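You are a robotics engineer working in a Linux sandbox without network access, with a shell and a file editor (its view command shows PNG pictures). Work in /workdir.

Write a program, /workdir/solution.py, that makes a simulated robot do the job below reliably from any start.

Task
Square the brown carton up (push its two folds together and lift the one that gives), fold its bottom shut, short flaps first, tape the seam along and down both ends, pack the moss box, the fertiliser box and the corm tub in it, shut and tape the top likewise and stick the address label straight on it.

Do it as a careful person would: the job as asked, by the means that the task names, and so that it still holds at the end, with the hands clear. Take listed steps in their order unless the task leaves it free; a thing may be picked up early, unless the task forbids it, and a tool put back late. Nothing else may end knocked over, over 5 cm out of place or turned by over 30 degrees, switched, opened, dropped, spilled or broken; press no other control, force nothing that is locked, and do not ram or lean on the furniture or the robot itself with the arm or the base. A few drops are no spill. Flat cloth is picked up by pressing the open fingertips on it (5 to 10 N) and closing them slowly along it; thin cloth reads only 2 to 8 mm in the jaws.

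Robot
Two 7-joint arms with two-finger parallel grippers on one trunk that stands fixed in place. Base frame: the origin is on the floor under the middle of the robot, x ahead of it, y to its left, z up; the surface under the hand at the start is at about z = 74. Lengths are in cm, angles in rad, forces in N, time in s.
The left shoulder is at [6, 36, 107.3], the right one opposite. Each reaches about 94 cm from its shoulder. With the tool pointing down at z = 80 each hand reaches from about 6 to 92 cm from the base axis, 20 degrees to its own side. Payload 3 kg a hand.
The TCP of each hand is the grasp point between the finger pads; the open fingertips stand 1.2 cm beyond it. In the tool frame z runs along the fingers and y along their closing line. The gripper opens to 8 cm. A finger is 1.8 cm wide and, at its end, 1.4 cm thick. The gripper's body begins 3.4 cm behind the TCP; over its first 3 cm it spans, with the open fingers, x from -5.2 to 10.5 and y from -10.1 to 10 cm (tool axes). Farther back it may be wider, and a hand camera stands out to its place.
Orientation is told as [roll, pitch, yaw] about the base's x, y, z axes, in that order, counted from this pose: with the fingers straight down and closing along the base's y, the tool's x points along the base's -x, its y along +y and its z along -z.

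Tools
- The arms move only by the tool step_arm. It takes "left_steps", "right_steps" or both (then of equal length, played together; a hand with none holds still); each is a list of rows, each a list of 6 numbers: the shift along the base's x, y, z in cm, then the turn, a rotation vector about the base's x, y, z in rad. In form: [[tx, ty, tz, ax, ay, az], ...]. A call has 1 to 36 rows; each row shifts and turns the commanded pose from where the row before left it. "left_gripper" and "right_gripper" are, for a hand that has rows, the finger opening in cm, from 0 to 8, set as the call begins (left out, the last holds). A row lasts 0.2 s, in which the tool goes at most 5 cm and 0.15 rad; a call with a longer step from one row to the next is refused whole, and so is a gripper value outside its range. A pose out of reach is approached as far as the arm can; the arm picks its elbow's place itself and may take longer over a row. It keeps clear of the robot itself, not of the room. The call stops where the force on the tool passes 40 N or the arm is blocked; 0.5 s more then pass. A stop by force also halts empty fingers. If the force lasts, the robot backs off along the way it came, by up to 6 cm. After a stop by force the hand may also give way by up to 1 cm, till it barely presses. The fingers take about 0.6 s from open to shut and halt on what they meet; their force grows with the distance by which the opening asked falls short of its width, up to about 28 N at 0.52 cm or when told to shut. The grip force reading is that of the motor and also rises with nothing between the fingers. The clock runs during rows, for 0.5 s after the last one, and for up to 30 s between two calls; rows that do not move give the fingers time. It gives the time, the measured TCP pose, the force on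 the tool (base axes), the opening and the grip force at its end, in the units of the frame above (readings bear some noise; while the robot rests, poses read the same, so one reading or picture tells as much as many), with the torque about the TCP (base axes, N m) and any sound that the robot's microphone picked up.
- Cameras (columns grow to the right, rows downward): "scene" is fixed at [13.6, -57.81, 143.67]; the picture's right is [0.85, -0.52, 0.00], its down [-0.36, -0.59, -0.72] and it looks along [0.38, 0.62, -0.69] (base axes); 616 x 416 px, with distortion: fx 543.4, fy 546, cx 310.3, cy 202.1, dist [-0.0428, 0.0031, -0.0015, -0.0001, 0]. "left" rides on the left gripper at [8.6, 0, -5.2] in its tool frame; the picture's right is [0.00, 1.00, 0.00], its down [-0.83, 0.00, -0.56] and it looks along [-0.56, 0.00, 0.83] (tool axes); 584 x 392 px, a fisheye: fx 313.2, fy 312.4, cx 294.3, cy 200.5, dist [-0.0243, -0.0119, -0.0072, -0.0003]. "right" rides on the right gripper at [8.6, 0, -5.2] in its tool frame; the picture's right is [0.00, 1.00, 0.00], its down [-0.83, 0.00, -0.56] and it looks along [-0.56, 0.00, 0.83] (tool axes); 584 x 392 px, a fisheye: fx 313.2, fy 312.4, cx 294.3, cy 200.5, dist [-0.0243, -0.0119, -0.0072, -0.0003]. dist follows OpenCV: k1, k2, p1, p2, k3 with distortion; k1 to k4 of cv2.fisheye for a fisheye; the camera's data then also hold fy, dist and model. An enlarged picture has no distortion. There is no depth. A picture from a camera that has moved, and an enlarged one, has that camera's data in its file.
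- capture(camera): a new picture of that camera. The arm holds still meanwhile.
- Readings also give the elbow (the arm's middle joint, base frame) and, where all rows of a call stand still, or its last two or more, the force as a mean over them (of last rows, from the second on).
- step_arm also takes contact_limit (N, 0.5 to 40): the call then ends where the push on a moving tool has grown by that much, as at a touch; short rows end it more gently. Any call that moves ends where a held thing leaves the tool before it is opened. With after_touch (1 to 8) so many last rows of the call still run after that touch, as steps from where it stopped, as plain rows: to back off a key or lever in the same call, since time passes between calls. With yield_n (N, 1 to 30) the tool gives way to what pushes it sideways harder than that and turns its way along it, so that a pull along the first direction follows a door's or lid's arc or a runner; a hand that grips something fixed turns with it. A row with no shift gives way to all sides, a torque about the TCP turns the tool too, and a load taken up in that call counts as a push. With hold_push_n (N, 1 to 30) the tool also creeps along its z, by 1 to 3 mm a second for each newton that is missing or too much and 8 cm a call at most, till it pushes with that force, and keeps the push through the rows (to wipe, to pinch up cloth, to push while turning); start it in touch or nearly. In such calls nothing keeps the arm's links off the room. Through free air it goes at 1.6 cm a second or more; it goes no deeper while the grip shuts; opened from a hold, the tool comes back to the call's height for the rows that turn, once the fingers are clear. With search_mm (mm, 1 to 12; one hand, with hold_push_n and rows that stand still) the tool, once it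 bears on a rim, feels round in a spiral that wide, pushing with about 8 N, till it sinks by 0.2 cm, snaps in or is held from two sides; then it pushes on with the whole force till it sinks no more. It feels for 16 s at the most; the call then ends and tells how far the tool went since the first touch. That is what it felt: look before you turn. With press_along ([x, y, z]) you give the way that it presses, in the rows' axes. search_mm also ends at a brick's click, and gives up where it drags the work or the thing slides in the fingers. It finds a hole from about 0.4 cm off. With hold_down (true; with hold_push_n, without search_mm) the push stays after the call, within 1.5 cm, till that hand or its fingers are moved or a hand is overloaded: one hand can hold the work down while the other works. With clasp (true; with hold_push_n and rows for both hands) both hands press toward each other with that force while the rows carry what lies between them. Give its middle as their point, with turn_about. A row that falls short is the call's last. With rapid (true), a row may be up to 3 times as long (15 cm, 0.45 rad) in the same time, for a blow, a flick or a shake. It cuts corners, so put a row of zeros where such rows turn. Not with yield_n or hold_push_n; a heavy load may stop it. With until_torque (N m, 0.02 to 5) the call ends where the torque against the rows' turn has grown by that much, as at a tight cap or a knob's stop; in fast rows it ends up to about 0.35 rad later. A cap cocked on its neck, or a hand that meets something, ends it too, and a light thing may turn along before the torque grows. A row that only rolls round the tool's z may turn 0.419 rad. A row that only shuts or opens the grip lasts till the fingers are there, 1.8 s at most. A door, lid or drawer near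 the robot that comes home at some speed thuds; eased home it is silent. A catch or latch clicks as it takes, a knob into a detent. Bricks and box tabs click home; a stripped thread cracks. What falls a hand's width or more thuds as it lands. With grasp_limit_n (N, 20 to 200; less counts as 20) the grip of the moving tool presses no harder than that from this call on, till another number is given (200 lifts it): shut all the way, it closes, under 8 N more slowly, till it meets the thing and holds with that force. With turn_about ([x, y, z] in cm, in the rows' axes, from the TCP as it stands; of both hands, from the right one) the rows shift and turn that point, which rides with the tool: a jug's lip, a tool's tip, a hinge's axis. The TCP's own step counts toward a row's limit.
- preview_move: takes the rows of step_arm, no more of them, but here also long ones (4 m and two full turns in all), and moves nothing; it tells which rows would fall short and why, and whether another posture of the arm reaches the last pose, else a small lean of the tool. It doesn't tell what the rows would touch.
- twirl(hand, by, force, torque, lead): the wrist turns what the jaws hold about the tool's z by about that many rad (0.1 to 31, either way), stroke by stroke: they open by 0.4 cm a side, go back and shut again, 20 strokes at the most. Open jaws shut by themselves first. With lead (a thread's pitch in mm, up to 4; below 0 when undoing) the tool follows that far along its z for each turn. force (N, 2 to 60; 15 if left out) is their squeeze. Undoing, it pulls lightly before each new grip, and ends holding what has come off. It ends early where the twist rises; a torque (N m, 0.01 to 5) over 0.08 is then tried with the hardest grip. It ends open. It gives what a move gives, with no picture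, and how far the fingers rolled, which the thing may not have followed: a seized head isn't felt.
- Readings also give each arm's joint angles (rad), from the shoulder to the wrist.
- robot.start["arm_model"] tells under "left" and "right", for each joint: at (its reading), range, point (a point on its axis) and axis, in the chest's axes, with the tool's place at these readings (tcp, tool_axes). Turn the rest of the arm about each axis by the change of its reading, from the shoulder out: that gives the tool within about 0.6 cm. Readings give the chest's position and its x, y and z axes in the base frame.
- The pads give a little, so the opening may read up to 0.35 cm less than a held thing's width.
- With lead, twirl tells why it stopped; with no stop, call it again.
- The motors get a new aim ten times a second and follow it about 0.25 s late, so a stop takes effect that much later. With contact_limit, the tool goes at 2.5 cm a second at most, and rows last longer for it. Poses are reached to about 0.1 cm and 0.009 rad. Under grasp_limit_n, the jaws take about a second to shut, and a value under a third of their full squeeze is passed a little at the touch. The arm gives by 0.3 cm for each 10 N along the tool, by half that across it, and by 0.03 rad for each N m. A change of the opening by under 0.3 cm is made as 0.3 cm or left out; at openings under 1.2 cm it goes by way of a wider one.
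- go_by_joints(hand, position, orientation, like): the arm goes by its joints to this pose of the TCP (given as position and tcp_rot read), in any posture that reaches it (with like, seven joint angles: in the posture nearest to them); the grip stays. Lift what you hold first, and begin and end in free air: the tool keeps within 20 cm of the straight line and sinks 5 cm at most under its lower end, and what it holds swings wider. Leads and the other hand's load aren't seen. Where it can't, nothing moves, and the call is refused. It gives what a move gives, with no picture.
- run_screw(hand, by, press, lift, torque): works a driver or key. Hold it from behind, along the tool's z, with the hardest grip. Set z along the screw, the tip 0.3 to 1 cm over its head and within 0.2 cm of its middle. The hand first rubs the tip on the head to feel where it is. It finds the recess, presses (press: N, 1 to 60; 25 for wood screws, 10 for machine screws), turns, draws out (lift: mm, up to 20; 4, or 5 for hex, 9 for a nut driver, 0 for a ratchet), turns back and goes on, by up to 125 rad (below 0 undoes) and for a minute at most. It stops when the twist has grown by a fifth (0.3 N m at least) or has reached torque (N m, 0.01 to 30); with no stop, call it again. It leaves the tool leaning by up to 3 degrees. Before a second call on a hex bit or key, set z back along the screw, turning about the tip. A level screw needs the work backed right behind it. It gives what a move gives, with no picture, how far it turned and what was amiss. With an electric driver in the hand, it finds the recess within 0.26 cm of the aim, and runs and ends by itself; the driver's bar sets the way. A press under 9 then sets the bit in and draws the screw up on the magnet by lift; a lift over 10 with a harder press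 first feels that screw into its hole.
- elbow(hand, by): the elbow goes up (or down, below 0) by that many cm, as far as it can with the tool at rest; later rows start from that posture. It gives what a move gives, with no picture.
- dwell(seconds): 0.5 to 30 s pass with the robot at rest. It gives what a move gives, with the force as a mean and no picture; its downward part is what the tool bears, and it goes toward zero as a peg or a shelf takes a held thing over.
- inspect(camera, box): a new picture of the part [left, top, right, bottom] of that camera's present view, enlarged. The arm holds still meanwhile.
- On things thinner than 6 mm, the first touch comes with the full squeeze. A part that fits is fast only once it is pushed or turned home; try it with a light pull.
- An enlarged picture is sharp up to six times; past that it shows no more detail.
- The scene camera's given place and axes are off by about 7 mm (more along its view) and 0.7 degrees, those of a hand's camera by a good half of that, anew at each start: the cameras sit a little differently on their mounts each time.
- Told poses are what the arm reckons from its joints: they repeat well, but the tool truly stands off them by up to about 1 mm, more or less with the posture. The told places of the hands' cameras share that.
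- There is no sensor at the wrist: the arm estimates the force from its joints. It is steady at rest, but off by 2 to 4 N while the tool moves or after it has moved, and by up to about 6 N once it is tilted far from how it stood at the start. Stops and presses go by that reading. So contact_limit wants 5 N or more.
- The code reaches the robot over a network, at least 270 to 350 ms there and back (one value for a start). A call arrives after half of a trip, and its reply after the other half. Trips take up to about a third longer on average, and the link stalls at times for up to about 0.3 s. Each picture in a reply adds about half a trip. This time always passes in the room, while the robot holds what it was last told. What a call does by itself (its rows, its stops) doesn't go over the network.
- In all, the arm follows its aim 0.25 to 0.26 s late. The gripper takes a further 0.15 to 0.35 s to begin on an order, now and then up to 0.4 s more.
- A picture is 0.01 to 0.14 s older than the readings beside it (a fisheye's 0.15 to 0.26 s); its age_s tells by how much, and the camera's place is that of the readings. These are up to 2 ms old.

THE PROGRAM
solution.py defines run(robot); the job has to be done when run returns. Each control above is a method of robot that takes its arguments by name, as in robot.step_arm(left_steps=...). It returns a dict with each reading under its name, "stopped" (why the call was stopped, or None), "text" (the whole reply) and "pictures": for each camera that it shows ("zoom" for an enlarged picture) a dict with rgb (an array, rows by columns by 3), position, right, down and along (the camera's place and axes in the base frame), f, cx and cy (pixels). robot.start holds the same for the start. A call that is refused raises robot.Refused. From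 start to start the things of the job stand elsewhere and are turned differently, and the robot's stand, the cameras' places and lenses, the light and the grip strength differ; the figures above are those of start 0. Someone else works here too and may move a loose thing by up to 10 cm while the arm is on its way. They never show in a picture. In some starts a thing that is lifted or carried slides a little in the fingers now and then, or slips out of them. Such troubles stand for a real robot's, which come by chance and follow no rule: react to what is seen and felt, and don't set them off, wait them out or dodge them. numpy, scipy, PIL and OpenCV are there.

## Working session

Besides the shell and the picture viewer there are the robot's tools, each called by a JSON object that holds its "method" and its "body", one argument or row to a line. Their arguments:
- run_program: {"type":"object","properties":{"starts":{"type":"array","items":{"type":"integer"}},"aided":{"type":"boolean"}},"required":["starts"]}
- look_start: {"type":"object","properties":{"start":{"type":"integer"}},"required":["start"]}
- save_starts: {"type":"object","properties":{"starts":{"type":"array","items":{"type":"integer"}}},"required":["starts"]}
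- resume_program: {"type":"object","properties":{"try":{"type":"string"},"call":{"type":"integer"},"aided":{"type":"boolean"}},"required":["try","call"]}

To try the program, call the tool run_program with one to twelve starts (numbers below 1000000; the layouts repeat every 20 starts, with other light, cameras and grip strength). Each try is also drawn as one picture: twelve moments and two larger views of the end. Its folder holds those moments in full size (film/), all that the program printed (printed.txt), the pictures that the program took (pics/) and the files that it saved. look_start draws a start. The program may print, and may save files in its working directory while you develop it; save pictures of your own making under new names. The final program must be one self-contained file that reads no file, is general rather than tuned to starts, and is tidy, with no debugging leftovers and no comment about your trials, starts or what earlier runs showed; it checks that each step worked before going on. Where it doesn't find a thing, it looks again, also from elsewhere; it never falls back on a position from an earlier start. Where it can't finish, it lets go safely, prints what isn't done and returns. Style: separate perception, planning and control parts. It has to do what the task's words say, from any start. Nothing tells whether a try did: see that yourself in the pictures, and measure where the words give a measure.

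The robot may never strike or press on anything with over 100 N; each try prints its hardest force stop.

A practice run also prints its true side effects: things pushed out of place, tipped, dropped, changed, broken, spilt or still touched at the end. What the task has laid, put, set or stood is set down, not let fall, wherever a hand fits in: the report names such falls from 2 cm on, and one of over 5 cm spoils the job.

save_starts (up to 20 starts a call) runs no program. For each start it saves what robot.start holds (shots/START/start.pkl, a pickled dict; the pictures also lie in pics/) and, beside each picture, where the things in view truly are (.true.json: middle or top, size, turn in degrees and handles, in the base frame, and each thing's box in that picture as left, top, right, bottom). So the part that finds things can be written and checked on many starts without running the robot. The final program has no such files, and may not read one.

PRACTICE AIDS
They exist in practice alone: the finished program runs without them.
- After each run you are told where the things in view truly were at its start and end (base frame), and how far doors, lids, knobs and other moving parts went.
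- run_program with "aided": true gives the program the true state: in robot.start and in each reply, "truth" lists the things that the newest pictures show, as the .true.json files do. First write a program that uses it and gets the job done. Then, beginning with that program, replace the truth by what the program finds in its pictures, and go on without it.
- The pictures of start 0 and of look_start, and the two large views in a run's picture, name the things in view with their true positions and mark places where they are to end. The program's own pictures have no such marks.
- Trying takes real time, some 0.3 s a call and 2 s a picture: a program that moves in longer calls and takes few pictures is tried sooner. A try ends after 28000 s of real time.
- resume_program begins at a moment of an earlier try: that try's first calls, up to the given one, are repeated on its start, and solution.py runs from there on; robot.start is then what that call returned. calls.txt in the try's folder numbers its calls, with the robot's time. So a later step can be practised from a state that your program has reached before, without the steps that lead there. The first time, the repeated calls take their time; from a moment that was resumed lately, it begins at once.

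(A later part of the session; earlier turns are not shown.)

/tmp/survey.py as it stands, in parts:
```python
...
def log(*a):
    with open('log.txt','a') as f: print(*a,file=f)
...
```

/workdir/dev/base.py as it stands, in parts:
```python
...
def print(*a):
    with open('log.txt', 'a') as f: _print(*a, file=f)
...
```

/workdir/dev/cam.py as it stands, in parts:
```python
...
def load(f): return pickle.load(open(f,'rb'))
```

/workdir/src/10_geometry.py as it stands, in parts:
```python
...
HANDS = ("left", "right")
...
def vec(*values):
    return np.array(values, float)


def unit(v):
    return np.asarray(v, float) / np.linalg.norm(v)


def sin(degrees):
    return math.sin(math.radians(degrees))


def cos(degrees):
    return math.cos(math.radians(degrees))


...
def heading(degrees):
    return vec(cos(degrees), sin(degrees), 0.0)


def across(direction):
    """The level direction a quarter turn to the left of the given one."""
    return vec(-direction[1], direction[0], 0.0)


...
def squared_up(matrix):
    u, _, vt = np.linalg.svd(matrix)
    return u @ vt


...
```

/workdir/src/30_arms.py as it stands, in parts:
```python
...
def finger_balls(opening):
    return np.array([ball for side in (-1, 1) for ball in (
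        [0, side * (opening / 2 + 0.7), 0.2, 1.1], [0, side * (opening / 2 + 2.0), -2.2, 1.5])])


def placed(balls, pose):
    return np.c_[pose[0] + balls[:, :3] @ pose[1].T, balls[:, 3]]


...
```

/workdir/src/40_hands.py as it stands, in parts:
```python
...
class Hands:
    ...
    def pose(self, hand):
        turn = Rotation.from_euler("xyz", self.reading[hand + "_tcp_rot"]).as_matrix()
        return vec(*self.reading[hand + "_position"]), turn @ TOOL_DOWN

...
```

{"method": "run_program", "body": {
  "starts": [0,1,2,8,14,17,19,13],
  "aided": true
}}

```text
start 0: the program ran to its end; ended at 45 s after 32 calls; force stops 0; side effects: none; picture: runs/059_start0/film.png
truly, at the start (base frame, cm): brown carton middle [44.9, -3.1, 74.2], turned -95.0 degrees; moss box middle [38.7, 23.1, 76.0], turned 105.0 degrees; brown carton inside top [41.0, -2.7, 80.8], turned -95.0 degrees; fertiliser box middle [36.7, 14.6, 75.5], turned -27.0 degrees; corm tub middle [47.7, 14.8, 76.6], turned 159.0 degrees; address label middle [57.0, 14.5, 81.5], turned -89.0 degrees; brown carton back top flap middle [51.7, -16.6, 75.0], turned to 0.0 degrees (shut 90.0, open 0.0); brown carton back wall middle [43.9, -16.0, 75.0], turned to 178.0 degrees (shut 90.0, open 0.0); brown carton right top flap middle [51.1, -20.1, 74.4], turned to -0.0 degrees (shut 90.0, open 0.0); brown carton right wall middle [43.6, -19.5, 74.4], turned to 2.0 degrees (shut 90.0, open 0.0); brown carton back bottom flap middle [36.0, -15.4, 75.0], turned to 0.0 degrees (shut 90.0, open 0.0); brown carton right bottom flap middle [36.1, -18.9, 74.4], turned to -0.0 degrees (shut 90.0, open 0.0); brown carton front top flap middle [52.8, -3.7, 74.2], turned to 0.0 degrees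 (shut 90.0, open 0.0); brown carton left top flap middle [52.7, -0.2, 74.8], turned to 0.0 degrees (shut 90.0, open 0.0); brown carton left wall middle [45.2, 0.4, 74.8], turned to 2.0 degrees (shut 90.0, open 0.0); brown carton front bottom flap middle [37.1, -2.4, 74.2], turned to 0.0 degrees (shut 90.0, open 0.0)
truly, at the end (base frame, cm): moss box middle [38.7, 23.1, 76.0], turned 105.0 degrees; brown carton inside top [41.0, -2.7, 80.8], turned -95.0 degrees; fertiliser box middle [36.7, 14.6, 75.5], turned -27.0 degrees; corm tub middle [47.7, 14.8, 76.6], turned 159.0 degrees; address label middle [57.0, 14.5, 81.5], turned -89.0 degrees; brown carton back top flap middle [51.7, -16.6, 75.0], turned to 0.0 degrees (shut 90.0, open 0.0); brown carton right top flap middle [51.1, -20.1, 74.4], turned to -0.0 degrees (shut 90.0, open 0.0); brown carton back wall middle [43.9, -16.0, 75.0], turned to 178.0 degrees (shut 90.0, open 0.0); brown carton right wall middle [43.6, -19.5, 74.4], turned to 2.0 degrees (shut 90.0, open 0.0); brown carton front top flap middle [52.8, -3.7, 74.2], turned to 0.0 degrees (shut 90.0, open 0.0); brown carton left top flap middle [52.7, -0.2, 74.8], turned to 0.0 degrees (shut 90.0, open 0.0); brown carton back bottom flap middle [36.0, -15.4, 75.0], turned to 0.0 degrees (shut 90.0, open 0.0); brown carton left wall middle [45.2, 0.4, 74.8], turned to 2.0 degrees (shut 90.0, open 0.0); brown carton right bottom flap middle [36.1, -18.9, 74.4], turned to -0.0 degrees (shut 90.0, open 0.0); carton leaflet middle [81.7, -11.4, 87.3], turned -93.0 degrees; label feeder middle [61.0, 14.6, 77.7], turned -89.0 degrees
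truly, parts that move: brown carton back top flap turns from 90 (shut) to 0 (open) degrees: 0 at the start, 0 to 0 on the way, 0 at the end; brown carton back wall turns from 90 (shut) to 0 (open) degrees: 178 at the start, 178 to 178 on the way, 178 at the end; brown carton right top flap turns from 90 (shut) to 0 (open) degrees: -0 at the start, -0 to -0 on the way, -0 at the end; brown carton right wall turns from 90 (shut) to 0 (open) degrees: 2 at the start, 2 to 2 on the way, 2 at the end; brown carton back bottom flap turns from 90 (shut) to 0 (open) degrees: 0 at the start, 0 to 0 on the way, 0 at the end; brown carton right bottom flap turns from 90 (shut) to 0 (open) degrees: -0 at the start, -0 to -0 on the way, -0 at the end; brown carton front top flap turns from 90 (shut) to 0 (open) degrees: 0 at the start, 0 to 0 on the way, 0 at the end; brown carton left top flap turns from 90 (shut) to 0 (open) degrees: 0 at the start, 0 to 0 on the way, 0 at the end

start 1: the program ran to its end; ended at 46 s after 32 calls; force stops 0; side effects: none; picture: runs/059_start1/film.png
truly, at the start (base frame, cm): brown carton middle [61.1, -18.2, 74.2], turned -107.0 degrees; moss box middle [57.4, -1.3, 76.0], turned -88.0 degrees; brown carton inside top [57.3, -17.0, 80.8], turned -107.0 degrees; fertiliser box middle [59.2, 9.7, 75.5], turned 144.0 degrees; corm tub middle [46.7, -4.6, 76.6], turned -18.0 degrees; address label middle [70.0, 8.5, 81.5], turned -92.0 degrees; brown carton back bottom flap middle [49.7, -28.2, 75.0], turned to 0.0 degrees (shut 90.0, open 0.0); brown carton back wall middle [57.2, -30.6, 75.0], turned to 178.0 degrees (shut 90.0, open 0.0); label feeder middle [74.0, 8.4, 77.7], turned -92.0 degrees; brown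 carton front bottom flap middle [53.5, -15.8, 74.2], turned to 0.0 degrees (shut 90.0, open 0.0); brown carton back top flap middle [64.7, -32.9, 75.0], turned to 0.0 degrees (shut 90.0, open 0.0); brown carton left bottom flap middle [55.0, -12.6, 74.8], turned to 0.0 degrees (shut 90.0, open 0.0); brown carton left wall middle [62.1, -14.8, 74.8], turned to 2.0 degrees (shut 90.0, open 0.0); brown carton front top flap middle [68.6, -20.5, 74.2], turned to 0.0 degrees (shut 90.0, open 0.0); green tape gun middle [60.5, -52.8, 76.9], turned -8.0 degrees; brown carton left top flap middle [69.3, -17.0, 74.8], turned to 0.0 degrees (shut 90.0, open 0.0)
truly, at the end (base frame, cm): moss box middle [57.4, -1.3, 76.0], turned -88.0 degrees; brown carton inside top [57.3, -17.0, 80.8], turned -107.0 degrees; fertiliser box middle [59.2, 9.7, 75.5], turned 144.0 degrees; corm tub middle [46.7, -4.6, 76.6], turned -18.0 degrees; address label middle [70.0, 8.5, 81.5], turned -92.0 degrees; brown carton left bottom flap middle [55.0, -12.6, 74.8], turned to 0.0 degrees (shut 90.0, open 0.0); brown carton front bottom flap middle [53.5, -15.8, 74.2], turned to 0.0 degrees (shut 90.0, open 0.0); brown carton left wall middle [62.1, -14.8, 74.8], turned to 2.0 degrees (shut 90.0, open 0.0); brown carton back bottom flap middle [49.7, -28.2, 75.0], turned to 0.0 degrees (shut 90.0, open 0.0); brown carton back wall middle [57.2, -30.6, 75.0], turned to 178.0 degrees (shut 90.0, open 0.0); brown carton left top flap middle [69.3, -17.0, 74.8], turned to 0.0 degrees (shut 90.0, open 0.0); brown carton front top flap middle [68.6, -20.5, 74.2], turned to 0.0 degrees (shut 90.0, open 0.0); brown carton back top flap middle [64.7, -32.9, 75.0], turned to 0.0 degrees (shut 90.0,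 open 0.0); label feeder middle [74.0, 8.4, 77.7], turned -92.0 degrees; carton leaflet middle [89.0, -24.8, 87.3], turned -91.0 degrees
truly, parts that move: brown carton back bottom flap turns from 90 (shut) to 0 (open) degrees: 0 at the start, 0 to 0 on the way, 0 at the end; brown carton back wall turns from 90 (shut) to 0 (open) degrees: 178 at the start, 178 to 178 on the way, 178 at the end; brown carton front bottom flap turns from 90 (shut) to 0 (open) degrees: 0 at the start, 0 to 0 on the way, 0 at the end; brown carton back top flap turns from 90 (shut) to 0 (open) degrees: 0 at the start, 0 to 0 on the way, 0 at the end; brown carton left bottom flap turns from 90 (shut) to 0 (open) degrees: 0 at the start, 0 to 0 on the way, 0 at the end; brown carton left wall turns from 90 (shut) to 0 (open) degrees: 2 at the start, 2 to 2 on the way, 2 at the end; brown carton front top flap turns from 90 (shut) to 0 (open) degrees: 0 at the start, 0 to 0 on the way, 0 at the end; brown carton left top flap turns from 90 (shut) to 0 (open) degrees: 0 at the start, 0 to 0 on the way, 0 at the end

start 2: the program ran to its end; ended at 44 s after 32 calls; force stops 0; side effects: none; picture: runs/059_start2/film.png
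truly, at the start (base frame, cm): brown carton middle [36.2, -9.3, 74.2], turned -55.0 degrees; moss box middle [33.6, 20.3, 76.0], turned 119.0 degrees; brown carton inside top [32.9, -11.6, 80.8], turned -55.0 degrees; fertiliser box middle [39.5, 9.3, 75.5], turned -134.0 degrees; corm tub middle [29.9, 9.4, 76.6], turned -113.0 degrees; address label middle [49.5, 16.5, 81.5], turned -100.0 degrees; brown carton back top flap middle [50.0, -15.5, 75.0], turned to 0.0 degrees (shut 90.0, open 0.0); brown carton back wall middle [43.6, -20.0, 75.0], turned to 178.0 degrees (shut 90.0, open 0.0); brown carton right top flap middle [51.7, -18.6, 74.4], turned to -0.0 degrees (shut 90.0, open 0.0); brown carton back bottom flap middle [37.1, -24.5, 75.0], turned to 0.0 degrees (shut 90.0, open 0.0); label feeder middle [53.5, 15.8, 77.7], turned -100.0 degrees; brown carton front top flap middle [42.6, -4.8, 74.2], turned to 0.0 degrees (shut 90.0, open 0.0); brown carton left top flap middle [40.3, -2.2, 74.8], turned to 0.0 degrees (shut 90.0, open 0.0); green tape gun middle [44.8, -42.8, 76.9], turned -15.0 degrees; brown carton left wall middle [34.2, -6.5, 74.8], turned to 2.0 degrees (shut 90.0, open 0.0); brown carton front bottom flap middle [29.7, -13.8, 74.2], turned to 0.0 degrees (shut 90.0, open 0.0)
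truly, at the end (base frame, cm): brown carton middle [36.2, -9.3, 74.2], turned -55.0 degrees; moss box middle [33.6, 20.3, 76.0], turned 119.0 degrees; brown carton inside top [32.9, -11.6, 80.8], turned -55.0 degrees; fertiliser box middle [39.5, 9.3, 75.5], turned -134.0 degrees; corm tub middle [29.9, 9.4, 76.6], turned -113.0 degrees; address label middle [49.5, 16.5, 81.5], turned -100.0 degrees; brown carton back top flap middle [50.0, -15.5, 75.0], turned to 0.0 degrees (shut 90.0, open 0.0); brown carton back wall middle [43.6, -20.0, 75.0], turned to 178.0 degrees (shut 90.0, open 0.0); label feeder middle [53.5, 15.8, 77.7], turned -100.0 degrees; carton leaflet middle [76.4, -2.9, 87.3], turned -95.0 degrees; brown carton front top flap middle [42.6, -4.8, 74.2], turned to 0.0 degrees (shut 90.0, open 0.0); brown carton back bottom flap middle [37.1, -24.5, 75.0], turned to 0.0 degrees (shut 90.0, open 0.0); brown carton left top flap middle [40.3, -2.2, 74.8], turned to 0.0 degrees (shut 90.0, open 0.0); brown carton left wall middle [34.2, -6.5, 74.8], turned to 2.0 degrees (shut 90.0, open 0.0); brown carton front bottom flap middle [29.7, -13.8, 74.2], turned to 0.0 degrees (shut 90.0, open 0.0); brown carton left bottom flap middle [28.0, -10.7, 74.8], turned to 0.0 degrees (shut 90.0, open 0.0)
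truly, parts that move: brown carton back top flap turns from 90 (shut) to 0 (open) degrees: 0 at the start, 0 to 0 on the way, 0 at the end; brown carton back wall turns from 90 (shut) to 0 (open) degrees: 178 at the start, 178 to 178 on the way, 178 at the end; brown carton right top flap turns from 90 (shut) to 0 (open) degrees: -0 at the start, -0 to -0 on the way, -0 at the end; brown carton back bottom flap turns from 90 (shut) to 0 (open) degrees: 0 at the start, 0 to 0 on the way, 0 at the end; brown carton front top flap turns from 90 (shut) to 0 (open) degrees: 0 at the start, 0 to 0 on the way, 0 at the end; brown carton left top flap turns from 90 (shut) to 0 (open) degrees: 0 at the start, 0 to 0 on the way, 0 at the end; brown carton left wall turns from 90 (shut) to 0 (open) degrees: 2 at the start, 2 to 2 on the way, 2 at the end; brown carton front bottom flap turns from 90 (shut) to 0 (open) degrees: 0 at the start, 0 to 0 on the way, 0 at the end

start 8: the program ran to its end; ended at 47 s after 32 calls; force stops 0; side effects: none; picture: runs/059_start8/film.png
truly, at the start (base frame, cm): brown carton middle [38.4, -1.8, 74.2], turned -97.0 degrees; moss box middle [41.9, 27.0, 76.0], turned 51.0 degrees; brown carton inside top [34.4, -1.3, 80.8], turned -97.0 degrees; fertiliser box middle [46.9, 14.4, 75.5], turned 150.0 degrees; corm tub middle [34.7, 15.5, 76.6], turned -114.0 degrees; address label middle [56.6, 24.0, 81.5], turned -94.0 degrees; brown carton back top flap middle [44.6, -15.7, 75.0], turned to 0.0 degrees (shut 90.0, open 0.0); brown carton back wall middle [36.7, -14.7, 75.0], turned to 178.0 degrees (shut 90.0, open 0.0); brown carton front top flap middle [46.2, -2.8, 74.2], turned to 0.0 degrees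 (shut 90.0, open 0.0); brown carton left top flap middle [46.2, 0.7, 74.8], turned to 0.0 degrees (shut 90.0, open 0.0); label feeder middle [60.6, 23.7, 77.7], turned -94.0 degrees; green tape gun middle [48.8, -37.5, 76.9], turned -14.0 degrees; brown carton left wall middle [38.8, 1.7, 74.8], turned to 2.0 degrees (shut 90.0, open 0.0); brown carton back bottom flap middle [28.9, -13.7, 75.0], turned to 0.0 degrees (shut 90.0, open 0.0); brown carton front bottom flap middle [30.5, -0.8, 74.2], turned to 0.0 degrees (shut 90.0, open 0.0); carton leaflet middle [80.3, -2.9, 87.3], turned -93.0 degrees
truly, at the end (base frame, cm): moss box middle [41.9, 27.0, 76.0], turned 51.0 degrees; brown carton inside top [34.4, -1.3, 80.8], turned -97.0 degrees; fertiliser box middle [46.9, 14.4, 75.5], turned 150.0 degrees; corm tub middle [34.7, 15.5, 76.6], turned -114.0 degrees; address label middle [56.6, 24.0, 81.5], turned -94.0 degrees; brown carton back top flap middle [44.6, -15.7, 75.0], turned to 0.0 degrees (shut 90.0, open 0.0); brown carton front top flap middle [46.2, -2.8, 74.2], turned to 0.0 degrees (shut 90.0, open 0.0); brown carton back wall middle [36.7, -14.7, 75.0], turned to 178.0 degrees (shut 90.0, open 0.0); brown carton left top flap middle [46.2, 0.7, 74.8], turned to 0.0 degrees (shut 90.0, open 0.0); green tape gun middle [48.8, -37.5, 76.9], turned -14.0 degrees; label feeder middle [60.6, 23.7, 77.7], turned -94.0 degrees; carton leaflet middle [80.3, -2.9, 87.3], turned -93.0 degrees; brown carton left wall middle [38.8, 1.7, 74.8], turned to 2.0 degrees (shut 90.0, open 0.0); brown carton left bottom flap middle [31.4, 2.6, 74.8], turned to 0.0 degrees (shut 90.0, open 0.0); brown carton back bottom flap middle [28.9, -13.7, 75.0], turned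 to 0.0 degrees (shut 90.0, open 0.0); brown carton front bottom flap middle [30.5, -0.8, 74.2], turned to 0.0 degrees (shut 90.0, open 0.0)
truly, parts that move: brown carton back top flap turns from 90 (shut) to 0 (open) degrees: 0 at the start, 0 to 0 on the way, 0 at the end; brown carton back wall turns from 90 (shut) to 0 (open) degrees: 178 at the start, 178 to 178 on the way, 178 at the end; brown carton front top flap turns from 90 (shut) to 0 (open) degrees: 0 at the start, 0 to 0 on the way, 0 at the end; brown carton left top flap turns from 90 (shut) to 0 (open) degrees: 0 at the start, 0 to 0 on the way, 0 at the end; brown carton left wall turns from 90 (shut) to 0 (open) degrees: 2 at the start, 2 to 2 on the way, 2 at the end; brown carton back bottom flap turns from 90 (shut) to 0 (open) degrees: 0 at the start, 0 to 0 on the way, 0 at the end; brown carton front bottom flap turns from 90 (shut) to 0 (open) degrees: 0 at the start, 0 to 0 on the way, 0 at the end; brown carton left bottom flap turns from 90 (shut) to 0 (open) degrees: 0 at the start, 0 to 0 on the way, 0 at the end

start 14: the program ran to its end; ended at 45 s after 32 calls; force stops 0; side effects: none; picture: runs/059_start14/film.png
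truly, at the start (base frame, cm): brown carton middle [37.9, -23.9, 74.2], turned -55.0 degrees; moss box middle [31.7, 4.7, 76.0], turned -91.0 degrees; brown carton inside top [34.6, -26.2, 80.8], turned -55.0 degrees; fertiliser box middle [43.8, 6.3, 75.5], turned 71.0 degrees; corm tub middle [32.1, -3.0, 76.6], turned -58.0 degrees; address label middle [51.1, -1.9, 81.5], turned -90.0 degrees; brown carton back wall middle [45.3, -34.6, 75.0], turned to 178.0 degrees (shut 90.0, open 0.0); label feeder middle [55.1, -2.0, 77.7], turned -90.0 degrees; brown carton back top flap middle [51.8, -30.1, 75.0], turned to 0.0 degrees (shut 90.0, open 0.0); brown carton back bottom flap middle [38.8, -39.1, 75.0], turned to 0.0 degrees (shut 90.0, open 0.0); green tape gun middle [43.7, -53.6, 76.9], turned 14.0 degrees; brown carton front top flap middle [44.3, -19.4, 74.2], turned to 0.0 degrees (shut 90.0, open 0.0); brown carton front bottom flap middle [31.4, -28.4, 74.2], turned to 0.0 degrees (shut 90.0, open 0.0); brown carton left wall middle [35.9, -21.1, 74.8], turned to 2.0 degrees (shut 90.0, open 0.0); brown carton left top flap middle [42.0, -16.8, 74.8], turned to 0.0 degrees (shut 90.0, open 0.0); brown carton left bottom flap middle [29.7, -25.3, 74.8], turned to 0.0 degrees (shut 90.0, open 0.0)
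truly, at the end (base frame, cm): brown carton middle [37.9, -23.9, 74.2], turned -55.0 degrees; moss box middle [31.7, 4.7, 76.0], turned -91.0 degrees; brown carton inside top [34.6, -26.2, 80.8], turned -55.0 degrees; fertiliser box middle [43.8, 6.3, 75.5], turned 71.0 degrees; corm tub middle [32.1, -3.0, 76.6], turned -58.0 degrees; address label middle [51.1, -1.9, 81.5], turned -90.0 degrees; label feeder middle [55.1, -2.0, 77.7], turned -90.0 degrees; brown carton left top flap middle [42.0, -16.8, 74.8], turned to 0.0 degrees (shut 90.0, open 0.0); brown carton front top flap middle [44.3, -19.4, 74.2], turned to 0.0 degrees (shut 90.0, open 0.0); carton leaflet middle [75.7, -26.9, 87.3], turned -100.0 degrees; brown carton back top flap middle [51.8, -30.1, 75.0], turned to 0.0 degrees (shut 90.0, open 0.0); brown carton left wall middle [35.9, -21.1, 74.8], turned to 2.0 degrees (shut 90.0, open 0.0); brown carton back wall middle [45.3, -34.6, 75.0], turned to 178.0 degrees (shut 90.0, open 0.0); brown carton left bottom flap middle [29.7, -25.3, 74.8], turned to 0.0 degrees (shut 90.0, open 0.0); brown carton front bottom flap middle [31.4, -28.4, 74.2], turned to 0.0 degrees (shut 90.0, open 0.0); brown carton back bottom flap middle [38.8, -39.1, 75.0], turned to 0.0 degrees (shut 90.0, open 0.0)
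truly, parts that move: brown carton back wall turns from 90 (shut) to 0 (open) degrees: 178 at the start, 178 to 178 on the way, 178 at the end; brown carton back top flap turns from 90 (shut) to 0 (open) degrees: 0 at the start, 0 to 0 on the way, 0 at the end; brown carton back bottom flap turns from 90 (shut) to 0 (open) degrees: 0 at the start, 0 to 0 on the way, 0 at the end; brown carton front top flap turns from 90 (shut) to 0 (open) degrees: 0 at the start, 0 to 0 on the way, 0 at the end; brown carton front bottom flap turns from 90 (shut) to 0 (open) degrees: 0 at the start, 0 to 0 on the way, 0 at the end; brown carton left wall turns from 90 (shut) to 0 (open) degrees: 2 at the start, 2 to 2 on the way, 2 at the end; brown carton left top flap turns from 90 (shut) to 0 (open) degrees: 0 at the start, 0 to 0 on the way, 0 at the end; brown carton left bottom flap turns from 90 (shut) to 0 (open) degrees: 0 at the start, 0 to 0 on the way, 0 at the end

start 17: the program ran to its end; ended at 49 s after 32 calls; force stops 0; side effects: none; picture: runs/059_start17/film.png
truly, at the start (base frame, cm): brown carton middle [45.9, -1.3, 74.2], turned -43.0 degrees; moss box middle [35.9, 25.7, 76.0], turned -84.0 degrees; brown carton inside top [43.2, -4.2, 80.8], turned -43.0 degrees; fertiliser box middle [47.2, 24.3, 75.5], turned 87.0 degrees; corm tub middle [36.7, 15.6, 76.6], turned 102.0 degrees; address label middle [53.8, 18.8, 81.5], turned -90.0 degrees; brown carton back wall middle [55.4, -10.1, 75.0], turned to 178.0 degrees (shut 90.0, open 0.0); brown carton right bottom flap middle [52.8, -18.0, 74.4], turned to -0.0 degrees (shut 90.0, open 0.0); brown carton back top flap middle [60.7, -4.4, 75.0], turned to 0.0 degrees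 (shut 90.0, open 0.0); brown carton back bottom flap middle [50.0, -15.9, 75.0], turned to 0.0 degrees (shut 90.0, open 0.0); label feeder middle [57.8, 18.9, 77.7], turned -90.0 degrees; carton leaflet middle [84.6, -2.0, 87.3], turned -88.0 degrees; green tape gun middle [51.4, -36.3, 76.9], turned -1.0 degrees; brown carton front top flap middle [51.2, 4.5, 74.2], turned to 0.0 degrees (shut 90.0, open 0.0); brown carton front bottom flap middle [40.5, -7.0, 74.2], turned to 0.0 degrees (shut 90.0, open 0.0); brown carton left wall middle [43.3, 1.1, 74.8], turned to 2.0 degrees (shut 90.0, open 0.0)
truly, at the end (base frame, cm): brown carton middle [45.9, -1.3, 74.2], turned -43.0 degrees; moss box middle [35.9, 25.7, 76.0], turned -84.0 degrees; brown carton inside top [43.2, -4.2, 80.8], turned -43.0 degrees; fertiliser box middle [47.2, 24.3, 75.5], turned 87.0 degrees; corm tub middle [36.7, 15.6, 76.6], turned 102.0 degrees; address label middle [53.8, 18.8, 81.5], turned -90.0 degrees; brown carton back bottom flap middle [50.0, -15.9, 75.0], turned to 0.0 degrees (shut 90.0, open 0.0); brown carton back wall middle [55.4, -10.1, 75.0], turned to 178.0 degrees (shut 90.0, open 0.0); brown carton right bottom flap middle [52.8, -18.0, 74.4], turned to -0.0 degrees (shut 90.0, open 0.0); brown carton back top flap middle [60.7, -4.4, 75.0], turned to 0.0 degrees (shut 90.0, open 0.0); brown carton front bottom flap middle [40.5, -7.0, 74.2], turned to 0.0 degrees (shut 90.0, open 0.0); green tape gun middle [51.4, -36.3, 76.9], turned -1.0 degrees; label feeder middle [57.8, 18.9, 77.7], turned -90.0 degrees; brown carton left bottom flap middle [38.2, -4.4, 74.8], turned to 0.0 degrees (shut 90.0, open 0.0); brown carton left top flap middle [48.4, 6.6, 74.8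], turned to 0.0 degrees (shut 90.0, open 0.0); brown carton left wall middle [43.3, 1.1, 74.8], turned to 2.0 degrees (shut 90.0, open 0.0)
truly, parts that move: brown carton back wall turns from 90 (shut) to 0 (open) degrees: 178 at the start, 178 to 178 on the way, 178 at the end; brown carton right bottom flap turns from 90 (shut) to 0 (open) degrees: -0 at the start, -0 to -0 on the way, -0 at the end; brown carton back top flap turns from 90 (shut) to 0 (open) degrees: 0 at the start, 0 to 0 on the way, 0 at the end; brown carton back bottom flap turns from 90 (shut) to 0 (open) degrees: 0 at the start, 0 to 0 on the way, 0 at the end; brown carton front top flap turns from 90 (shut) to 0 (open) degrees: 0 at the start, 0 to 0 on the way, 0 at the end; brown carton front bottom flap turns from 90 (shut) to 0 (open) degrees: 0 at the start, 0 to 0 on the way, 0 at the end; brown carton left wall turns from 90 (shut) to 0 (open) degrees: 2 at the start, 2 to 2 on the way, 2 at the end; brown carton left top flap turns from 90 (shut) to 0 (open) degrees: 0 at the start, 0 to 0 on the way, 0 at the end

start 19: the program ran to its end; ended at 45 s after 32 calls; force stops 0; side effects: none; picture: runs/059_start19/film.png
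truly, at the start (base frame, cm): brown carton middle [54.5, -12.6, 74.2], turned -89.0 degrees; moss box middle [44.6, 6.3, 76.0], turned -68.0 degrees; brown carton inside top [50.5, -12.6, 80.8], turned -89.0 degrees; fertiliser box middle [55.1, 5.7, 75.5], turned -96.0 degrees; corm tub middle [37.6, -10.2, 76.6], turned -108.0 degrees; address label middle [62.1, 8.6, 81.5], turned -101.0 degrees; brown carton back bottom flap middle [46.8, -25.7, 75.0], turned to 0.0 degrees (shut 90.0, open 0.0); brown carton right bottom flap middle [47.3, -29.2, 74.4], turned to -0.0 degrees (shut 90.0, open 0.0); brown carton back wall middle [54.7, -25.5, 75.0], turned to 178.0 degrees (shut 90.0, open 0.0); brown carton right wall middle [54.8, -29.1, 74.4], turned to 2.0 degrees (shut 90.0, open 0.0); brown carton front bottom flap middle [46.6, -12.7, 74.2], turned to 0.0 degrees (shut 90.0, open 0.0); label feeder middle [66.1, 7.8, 77.7], turned -101.0 degrees; brown carton left bottom flap middle [46.9, -9.2, 74.8], turned to 0.0 degrees (shut 90.0, open 0.0); brown carton back top flap middle [62.6, -25.4, 75.0], turned to 0.0 degrees (shut 90.0, open 0.0); brown carton left wall middle [54.4, -9.0, 74.8], turned to 2.0 degrees (shut 90.0, open 0.0); green tape gun middle [53.9, -43.3, 76.9], turned 17.0 degrees
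truly, at the end (base frame, cm): brown carton middle [54.5, -12.6, 74.2], turned -89.0 degrees; moss box middle [44.6, 6.3, 76.0], turned -68.0 degrees; brown carton inside top [50.5, -12.6, 80.8], turned -89.0 degrees; fertiliser box middle [55.1, 5.7, 75.5], turned -96.0 degrees; corm tub middle [37.6, -10.2, 76.6], turned -108.0 degrees; address label middle [62.1, 8.6, 81.5], turned -101.0 degrees; brown carton left wall middle [54.4, -9.0, 74.8], turned to 2.0 degrees (shut 90.0, open 0.0); brown carton left bottom flap middle [46.9, -9.2, 74.8], turned to 0.0 degrees (shut 90.0, open 0.0); brown carton back wall middle [54.7, -25.5, 75.0], turned to 178.0 degrees (shut 90.0, open 0.0); brown carton front bottom flap middle [46.6, -12.7, 74.2], turned to 0.0 degrees (shut 90.0, open 0.0); brown carton left top flap middle [61.9, -8.9, 74.8], turned to 0.0 degrees (shut 90.0, open 0.0); brown carton back bottom flap middle [46.8, -25.7, 75.0], turned to 0.0 degrees (shut 90.0, open 0.0); brown carton front top flap middle [62.4, -12.4, 74.2], turned to 0.0 degrees (shut 90.0, open 0.0); brown carton back top flap middle [62.6, -25.4, 75.0], turned to 0.0 degrees (shut 90.0, open 0.0); brown carton right wall middle [54.8, -29.1, 74.4], turned to 2.0 degrees (shut 90.0, open 0.0); brown carton right bottom flap middle [47.3, -29.2, 74.4], turned to -0.0 degrees (shut 90.0, open 0.0)
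truly, parts that move: brown carton back bottom flap turns from 90 (shut) to 0 (open) degrees: 0 at the start, 0 to 0 on the way, 0 at the end; brown carton right bottom flap turns from 90 (shut) to 0 (open) degrees: -0 at the start, -0 to -0 on the way, -0 at the end; brown carton back wall turns from 90 (shut) to 0 (open) degrees: 178 at the start, 178 to 178 on the way, 178 at the end; brown carton right wall turns from 90 (shut) to 0 (open) degrees: 2 at the start, 2 to 2 on the way, 2 at the end; brown carton front bottom flap turns from 90 (shut) to 0 (open) degrees: 0 at the start, 0 to 0 on the way, 0 at the end; brown carton left bottom flap turns from 90 (shut) to 0 (open) degrees: 0 at the start, 0 to 0 on the way, 0 at the end; brown carton back top flap turns from 90 (shut) to 0 (open) degrees: 0 at the start, 0 to 0 on the way, 0 at the end; brown carton left wall turns from 90 (shut) to 0 (open) degrees: 2 at the start, 2 to 2 on the way, 2 at the end

start 13: the program ran to its end; ended at 44 s after 32 calls; force stops 0; side effects: none; picture: runs/059_start13/film.png
truly, at the start (base frame, cm): brown carton middle [63.2, -15.1, 74.2], turned -114.0 degrees; moss box middle [45.6, 11.8, 76.0], turned 103.0 degrees; brown carton inside top [59.6, -13.5, 80.8], turned -114.0 degrees; fertiliser box middle [54.6, 5.8, 75.5], turned 86.0 degrees; corm tub middle [46.7, -4.7, 76.6], turned -19.0 degrees; address label middle [67.6, 7.2, 81.5], turned -84.0 degrees; brown carton back wall middle [57.8, -27.0, 75.0], turned to 178.0 degrees (shut 90.0, open 0.0); brown carton right wall middle [56.3, -30.2, 74.4], turned to 2.0 degrees (shut 90.0, open 0.0); brown carton back top flap middle [65.0, -30.2, 75.0], turned to 0.0 degrees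 (shut 90.0, open 0.0); brown carton right top flap middle [63.1, -33.3, 74.4], turned to -0.0 degrees (shut 90.0, open 0.0); brown carton back bottom flap middle [50.6, -23.7, 75.0], turned to 0.0 degrees (shut 90.0, open 0.0); brown carton right bottom flap middle [49.5, -27.0, 74.4], turned to -0.0 degrees (shut 90.0, open 0.0); label feeder middle [71.5, 7.6, 77.7], turned -84.0 degrees; brown carton front top flap middle [70.3, -18.4, 74.2], turned to 0.0 degrees (shut 90.0, open 0.0); brown carton front bottom flap middle [56.0, -11.9, 74.2], turned to 0.0 degrees (shut 90.0, open 0.0); brown carton left wall middle [64.6, -11.9, 74.8], turned to 2.0 degrees (shut 90.0, open 0.0)
truly, at the end (base frame, cm): moss box middle [45.6, 11.8, 76.0], turned 103.0 degrees; brown carton inside top [59.6, -13.5, 80.8], turned -114.0 degrees; fertiliser box middle [54.6, 5.8, 75.5], turned 86.0 degrees; corm tub middle [46.7, -4.7, 76.6], turned -19.0 degrees; address label middle [67.6, 7.2, 81.5], turned -84.0 degrees; brown carton back bottom flap middle [50.6, -23.7, 75.0], turned to 0.0 degrees (shut 90.0, open 0.0); brown carton front bottom flap middle [56.0, -11.9, 74.2], turned to 0.0 degrees (shut 90.0, open 0.0); brown carton left bottom flap middle [57.8, -8.8, 74.8], turned to 0.0 degrees (shut 90.0, open 0.0); brown carton back wall middle [57.8, -27.0, 75.0], turned to 178.0 degrees (shut 90.0, open 0.0); brown carton left wall middle [64.6, -11.9, 74.8], turned to 2.0 degrees (shut 90.0, open 0.0); brown carton right bottom flap middle [49.5, -27.0, 74.4], turned to -0.0 degrees (shut 90.0, open 0.0); brown carton right wall middle [56.3, -30.2, 74.4], turned to 2.0 degrees (shut 90.0, open 0.0); brown carton left top flap middle [71.4, -15.0, 74.8], turned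 to 0.0 degrees (shut 90.0, open 0.0); brown carton back top flap middle [65.0, -30.2, 75.0], turned to 0.0 degrees (shut 90.0, open 0.0); brown carton front top flap middle [70.3, -18.4, 74.2], turned to 0.0 degrees (shut 90.0, open 0.0); brown carton right top flap middle [63.1, -33.3, 74.4], turned to -0.0 degrees (shut 90.0, open 0.0)
truly, parts that move: brown carton back wall turns from 90 (shut) to 0 (open) degrees: 178 at the start, 178 to 178 on the way, 178 at the end; brown carton right wall turns from 90 (shut) to 0 (open) degrees: 2 at the start, 2 to 2 on the way, 2 at the end; brown carton back top flap turns from 90 (shut) to 0 (open) degrees: 0 at the start, 0 to 0 on the way, 0 at the end; brown carton right top flap turns from 90 (shut) to 0 (open) degrees: -0 at the start, -0 to -0 on the way, -0 at the end; brown carton back bottom flap turns from 90 (shut) to 0 (open) degrees: 0 at the start, 0 to 0 on the way, 0 at the end; brown carton right bottom flap turns from 90 (shut) to 0 (open) degrees: -0 at the start, -0 to -0 on the way, -0 at the end; brown carton front top flap turns from 90 (shut) to 0 (open) degrees: 0 at the start, 0 to 0 on the way, 0 at the end; brown carton front bottom flap turns from 90 (shut) to 0 (open) degrees: 0 at the start, 0 to 0 on the way, 0 at the end
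```

```bash
cd /workdir; ls runs | tail -8; cat runs/*/log.txt | grep TROUBLE
```

```text
059_start0
059_start1
059_start13
059_start14
059_start17
059_start19
059_start2
059_start8
```

```bash
cd /workdir
cat > src/20_cameras.py <<'E'
# ======================================================================================
# Perception: cameras and colours
# ======================================================================================

@dataclass
class Shot:
    """A picture from a hand's fisheye, the tool's pose and opening, and the outline of the other arm."""
    hand: str
    picture: dict
    tool: tuple
    opening: float
    partner: np.ndarray

    def camera(self, mount):
        """Place and axes of the lens; mount is its error (shift, rotation vector) in the tool's axes."""
        told = squared_up(np.column_stack([self.picture[key] for key in ("right", "down", "along")]))
        turn = Rotation.from_rotvec(self.tool[1] @ mount[3:]).as_matrix()
        return self.picture["position"] + self.tool[1] @ mount[:3], turn @ told

    def _bend(self, angle):
        k, square = self.picture["dist"], angle * angle
        return 1 + square * (k[0] + square * (k[1] + square * (k[2] + square * k[3])))

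    def pixels(self, rays):
        """Pixels of directions given in the camera's axes."""
        radius = np.hypot(rays[..., 0], rays[..., 1]) + 1e-9
        angle = np.minimum(np.arctan2(radius, rays[..., 2]), 1.25)
        scale, picture = angle * self._bend(angle) / radius, self.picture
        return np.stack([picture["f"] * rays[..., 0] * scale + picture["cx"],
                         picture["fy"] * rays[..., 1] * scale + picture["cy"]], -1)

    def rays(self, pixels):
        picture = self.picture
        a, b = (pixels[..., 0] - picture["cx"]) / picture["f"], (pixels[..., 1] - picture["cy"]) / picture["fy"]
        angle = radius = np.hypot(a, b) + 1e-9
        for _ in range(10):
            angle = radius / self._bend(np.minimum(angle, 1.25))
        return np.stack([a / radius * np.sin(angle), b / radius * np.sin(angle), np.cos(angle)], -1)

    def unhidden(self):
        """Mask of the pixels that show neither the robot nor the dark rim of the lens."""
        rows, columns = self.picture["rgb"].shape[:2]
        rays = self.rays(np.stack(np.meshgrid(np.arange(columns), np.arange(rows)), -1).astype(float))
        place, axes = self.camera(np.zeros(6))
        along_tool = rays @ axes.T @ self.tool[1]
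        free = (rays[..., 2] > 0.58) & (along_tool[..., 2] > -0.21 * along_tool[..., 0])
        own = placed(finger_balls(self.opening) + [0, 0, 0, 0.7], self.tool)
        for ball in np.vstack([own, self.partner + [0, 0, 0, 0.8]]):
            towards = (ball[:3] - place) @ axes
            distance = np.linalg.norm(towards)
            if distance > ball[3]:
                free &= rays @ towards < math.sqrt(distance ** 2 - ball[3] ** 2)
        return free


def matched_rays(shots):
    """(first shot, second shot, rays in the first, rays in the second) for the features they share."""
    finder, matcher = cv2.SIFT_create(contrastThreshold=0.015), cv2.BFMatcher()
    features = []
    for shot in shots:
        grey = cv2.cvtColor(shot.picture["rgb"], cv2.COLOR_RGB2GRAY)
        grey = cv2.normalize(grey, None, 0, 255, cv2.NORM_MINMAX)
        points, words = finder.detectAndCompute(grey, shot.unhidden().astype(np.uint8))
        features.append((shot.rays(np.array([p.pt for p in points]).reshape(-1, 2) - 0.25), words))
    pairs = []
    for i, (rays_i, words_i) in enumerate(features):
        for j, (rays_j, words_j) in enumerate(features[:i]):
            if min(len(rays_i), len(rays_j)) > 10:
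                good = [a for a, b in matcher.knnMatch(words_i, words_j, k=2) if a.distance < 0.75 * b.distance]
                pairs.append((i, j, rays_i[[m.queryIdx for m in good]], rays_j[[m.trainIdx for m in good]]))
    return pairs


def find_mounts(shots):
    """How each hand's camera truly sits, from the demand that matched rays meet."""
    def misses(mounts, pairs):
        cameras = [shot.camera(mounts.reshape(2, 6)[HANDS.index(shot.hand)]) for shot in shots]
        result = []
        for i, j, rays_i, rays_j in pairs:
            base = unit(cameras[j][0] - cameras[i][0])
            a, b = rays_i @ cameras[i][1].T, rays_j @ cameras[j][1].T
            normal_a, normal_b = np.cross(base, a), np.cross(base, b)
            spread = np.sqrt((normal_a ** 2).sum(1) + (normal_b ** 2).sum(1))
            result.append(313 * (normal_a * b).sum(1) / spread)
        return result

    usual = np.tile([0.3, 0.3, 0.3, 0.007, 0.007, 0.007], 2)
    mounts, pairs = np.zeros(12), matched_rays(shots)
    for gate in (12.0, 2.5):
        pairs = [(i, j, a[np.abs(miss) < gate], b[np.abs(miss) < gate])
                 for (i, j, a, b), miss in zip(pairs, misses(mounts, pairs))]
        weights = [min(1.0, math.sqrt(25 / max(len(a), 1))) for _, _, a, _ in pairs]

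        def residuals(guess):
            softened = [w * miss / (1 + miss ** 2) ** 0.3 for w, miss in zip(weights, misses(guess, pairs))]
            return np.concatenate(softened + [guess / usual])

        mounts = least_squares(residuals, mounts, x_scale=usual).x
    return dict(zip(HANDS, mounts.reshape(2, 6)))


E
cat > /tmp/lib.py <<'E'
import pickle,sys,time,glob,os
for f in sorted(glob.glob('/workdir/src/*.py')): exec(compile(open(f).read(),f,'exec'))
def survey(s):
    shots,T=pickle.load(open(f'/workdir/runs/059_start{s}/survey.pkl','rb')); return [Shot(**x) for x in shots],T
SS=[0,1,2,8,13,14,17,19]
def tile(ims,cols,sc=1,out='/tmp/a.png'):
    ims=[cv2.resize(i if i.ndim==3 else np.dstack([i]*3),None,fx=sc,fy=sc,interpolation=cv2.INTER_AREA) for i in ims]
    h=max(i.shape[0] for i in ims); w=max(i.shape[1] for i in ims)
    ims=[np.pad(i,((0,h-i.shape[0]),(0,w-i.shape[1]),(0,0))) for i in ims]
    while len(ims)%cols: ims.append(ims[0]*0)
    cv2.imwrite(out,np.vstack([np.hstack(ims[i:i+cols]) for i in range(0,len(ims),cols)])[:,:,::-1])
E
cat > /tmp/t.py <<'E'
exec(open('/tmp/lib.py').read())
for s in SS:
    shots,T=survey(s); t0=time.time(); m=find_mounts(shots)
    a=find_mounts([shots[i] for i in (0,2,4,6,8)]); b=find_mounts([shots[i] for i in (1,3,5,7,9)])
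    f=lambda m:' '.join('%5.2f'%x for h in HANDS for x in np.r_[m[h][:3],np.degrees(m[h][3:])])
    print(s,f(m),round(time.time()-t0,1),sum(len(p[2]) for p in matched_rays(shots)));
    if s<2: print(' ',f(a));print(' ',f(b))
shots,T=survey(8)
tile([s.picture['rgb']//(2-s.unhidden()[...,None].astype(np.uint8)) for s in shots],4,0.65)
E
python3 /tmp/t.py
```

```text
0  0.23 -0.18 -0.19  0.12 -0.01  0.01 -0.22 -0.24  0.21 -0.01  0.06 -0.33 2.7 3026
   0.34 -0.15 -0.33  0.16  0.01 -0.02 -0.23 -0.19  0.10  0.01  0.06 -0.35
   0.20 -0.11 -0.27  0.24  0.03  0.04 -0.11 -0.16  0.14  0.01  0.01 -0.15
1  0.21 -0.08 -0.68 -0.43  0.12 -0.12 -0.26 -0.34 -0.44 -0.47 -0.24 -0.13 2.8 2712
   0.07 -0.03 -0.31 -0.31 -0.09 -0.09 -0.42 -0.38 -0.02 -0.47 -0.21  0.09
   0.07 -0.05 -0.30 -0.41  0.10 -0.14 -0.45 -0.23 -0.25 -0.48 -0.22 -0.04
2 -0.18  0.18 -0.58  0.33 -0.30  0.08 -0.55  0.03  0.37 -0.12  0.10  0.05 2.6 3052
8 -0.21  0.19 -0.02 -0.12 -0.10 -0.01 -0.25 -0.19  0.18 -0.13  0.19  0.11 2.4 2183
13  0.20  0.20 -0.19 -0.47 -0.16 -0.29  0.03 -0.04  0.11 -0.26 -0.16  0.13 2.4 2772
14 -0.09 -0.12 -0.31 -0.16  0.13 -0.39  0.02  0.49 -0.04 -0.31  0.09 -0.43 2.7 3892
17  0.15 -0.32 -0.15  0.03 -0.07  0.10 -0.24  0.28  0.37 -0.42 -0.04 -0.00 2.7 3172
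19  0.67 -0.18 -0.46  0.04 -0.46  0.20 -0.96 -0.00  1.10 -0.01  0.23 -0.05 2.7 2992
```

View /tmp/a.png

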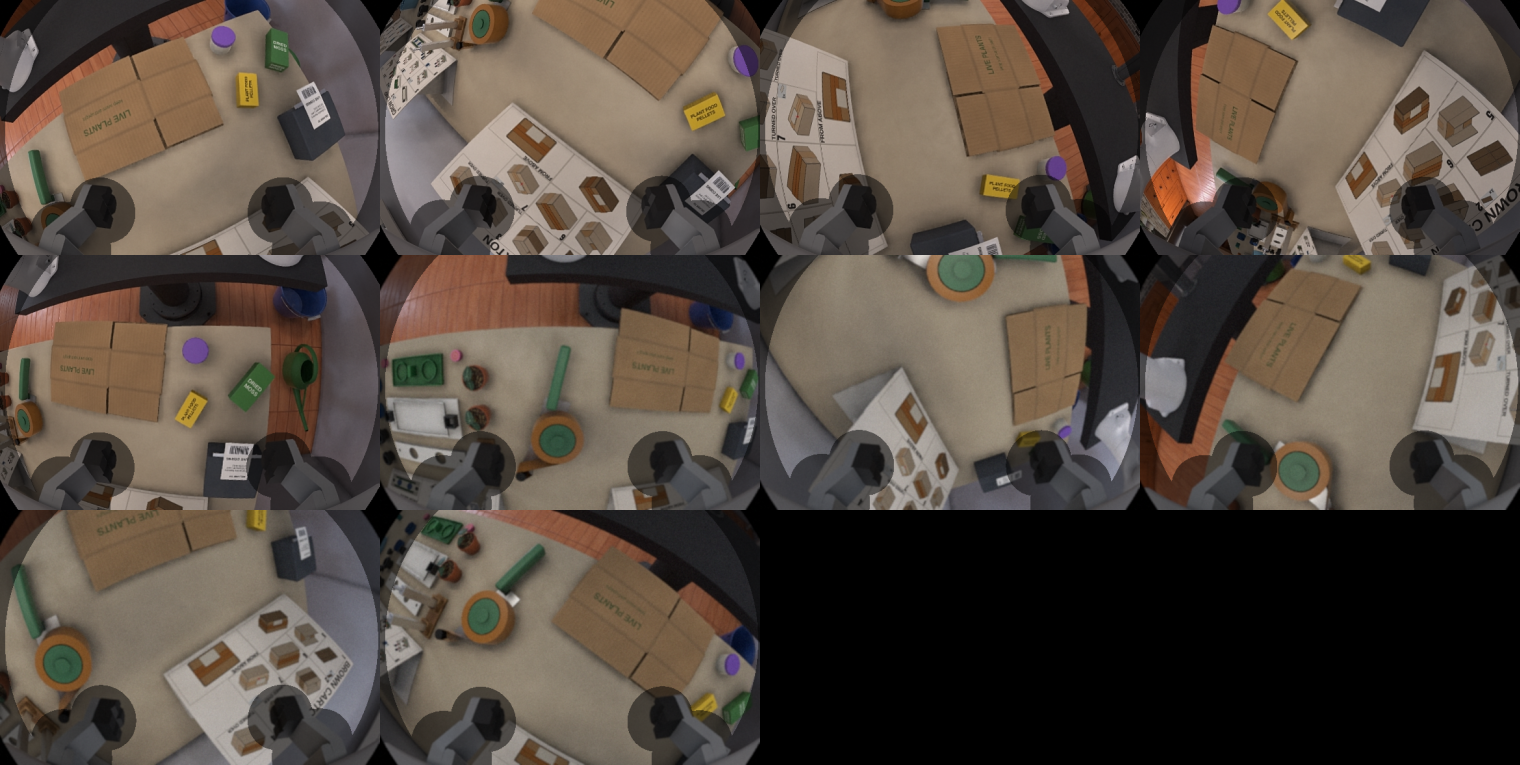

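```bash
cd /workdir; cat > /tmp/t.py <<'E'
exec(open('/tmp/lib.py').read())
for s in SS:
    shots,T=survey(s); m=find_mounts(shots); pickle.dump(m,open(f'/tmp/m{s}.pkl','wb'))
    g=lambda n:vec(*T[n]['centre']); e=heading(T['brown carton']['yaw']); u=heading(T['green tape gun']['yaw']); v=across(u); a=across(heading(T['label feeder']['yaw']))
    pts={'table':vec(*(g('green tape gun')+20*X+14*Y)[:2],74),'cart':g('brown carton')+15*e+7*across(e)+0.8*Z,'moss':g('moss box')+2*Z+4.0*across(heading(T['moss box']['yaw'])),'fert':g('fertiliser box')+1.5*Z+2.9*heading(T['fertiliser box']['yaw']),'tub':g('corm tub')+2.6*Z,'roll':g('green tape gun')+3.2*u+0.75*v+4.7*u+2.5*Z,'hand':g('green tape gun')-9*u-1.8*v+1.5*Z,'feed':g('label feeder')+3.8*Z+3.5*a,'leaf':g('carton leaflet')-8*vec(0.6,0,0.8)-15*heading(T['carton leaflet']['yaw'])+0*Z}
    for h in HANDS:
        out={}
        for n,p in pts.items():
            vals=[]
            for sh in shots:
                if sh.hand!=h: continue
                c,A=sh.camera(m[h]); q=(p-c)@A; uv=sh.pixels(q).round().astype(int)
                if q[2]>0.7*np.linalg.norm(q) and 5<uv[0]<578 and 5<uv[1]<386 and sh.unhidden()[uv[1],uv[0]]:
                    px=np.log(sh.picture['rgb'][uv[1]-1:uv[1]+2,uv[0]-1:uv[0]+2].reshape(-1,3).mean(0)+6); vals.append([px[0]-px[1],px[2]-px[1],px.mean()])
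            out[n]=np.median(vals,0) if vals else np.full(3,np.nan)
        if s in(0,1,8,14,19): print('%2d%s'%(s,h[0]),' '.join('%s %.2f %.2f %.1f|'%(n,*(x-(out['table'] if n!='table' else 0))) for n,x in out.items()))
print({k:T[k] for k in ('carton leaflet','green tape gun','moss box','fertiliser box','corm tub')})
for s in SS:
    shots,T=survey(s); g=vec(*T['green tape gun']['centre']); L=vec(*T['carton leaflet']['centre'])
    print(s,np.round(g[:2]),T['carton leaflet']['centre'],[(k[:3],np.round(vec(*x['centre'])[:2]-g[:2]).tolist()) for k,x in T.items() if 'pot' in k or 'post' in k])
E
python3 /tmp/t.py
```

```text
 0l table 0.32 -0.36 4.4| cart -0.10 0.07 0.2| moss -0.76 -0.13 0.0| fert -0.13 -0.69 0.5| tub 0.03 1.06 0.3| roll 0.06 -0.13 0.2| hand nan nan nan| feed -0.36 0.47 -0.2| leaf -0.28 0.32 0.7|
 0r table 0.01 -0.04 5.2| cart 0.17 -0.25 -0.6| moss nan nan nan| fert 0.13 -0.92 -0.4| tub 0.31 0.78 -0.5| roll 0.36 -0.57 -0.7| hand -0.45 -0.23 -0.7| feed -0.10 0.17 -1.1| leaf -0.01 0.00 -0.1|
 1l table 0.08 -0.06 5.0| cart 0.17 -0.23 -0.3| moss -0.46 -0.35 -0.5| fert 0.10 -0.81 -0.2| tub 0.26 0.72 -0.2| roll 0.27 -0.36 -0.3| hand nan nan nan| feed -0.11 0.18 -0.9| leaf -0.02 0.03 0.2|
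 1r table 0.09 -0.08 4.8| cart 0.14 -0.21 -0.2| moss -0.61 -0.43 -0.6| fert 0.07 -0.83 -0.1| tub 0.28 0.86 -0.2| roll 0.30 -0.54 -0.3| hand -0.48 -0.19 -0.3| feed -0.16 0.21 -0.8| leaf -0.06 0.07 0.3|
 8l table 0.13 -0.17 4.8| cart 0.13 -0.15 -0.1| moss -0.56 -0.34 -0.5| fert 0.08 -0.90 -0.0| tub 0.26 0.86 -0.0| roll 0.28 -0.36 -0.4| hand nan nan nan| feed -0.15 0.26 -0.7| leaf -0.05 0.10 0.3|
 8r table 0.09 -0.12 4.8| cart 0.14 -0.16 -0.2| moss nan nan nan| fert 0.08 -0.88 -0.1| tub 0.25 0.84 -0.1| roll 0.30 -0.44 -0.4| hand -0.42 -0.13 -0.3| feed -0.16 0.24 -0.8| leaf -0.05 0.08 0.2|Traceback (most recent call last):
  File "/tmp/t.py", line 5, in <module>
    pts={'table':vec(*(g('green tape gun')+20*X+14*Y)[:2],74),'cart':g('brown carton')+15*e+7*across(e)+0.8*Z,'moss':g('moss box')+2*Z+4.0*across(heading(T['moss box']['yaw'])),'fert':g('fertiliser box')+1.5*Z+2.9*heading(T['fertiliser box']['yaw']),'tub':g('corm tub')+2.6*Z,'roll':g('green tape gun')+3.2*u+0.75*v+4.7*u+2.5*Z,'hand':g('green tape gun')-9*u-1.8*v+1.5*Z,'feed':g('label feeder')+3.8*Z+3.5*a,'leaf':g('carton leaflet')-8*vec(0.6,0,0.8)-15*heading(T['carton leaflet']['yaw'])+0*Z}
                                                                                                                                                                                                                                                                                                                                                                                                                               ~^^^^^^^^^^^^^^^^^^
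  File "/tmp/t.py", line 4, in <lambda>
    g=lambda n:vec(*T[n]['centre']); e=heading(T['brown carton']['yaw']); u=heading(T['green tape gun']['yaw']); v=across(u); a=across(heading(T['label feeder']['yaw']))
                    ~^^^
KeyError: 'carton leaflet'
```

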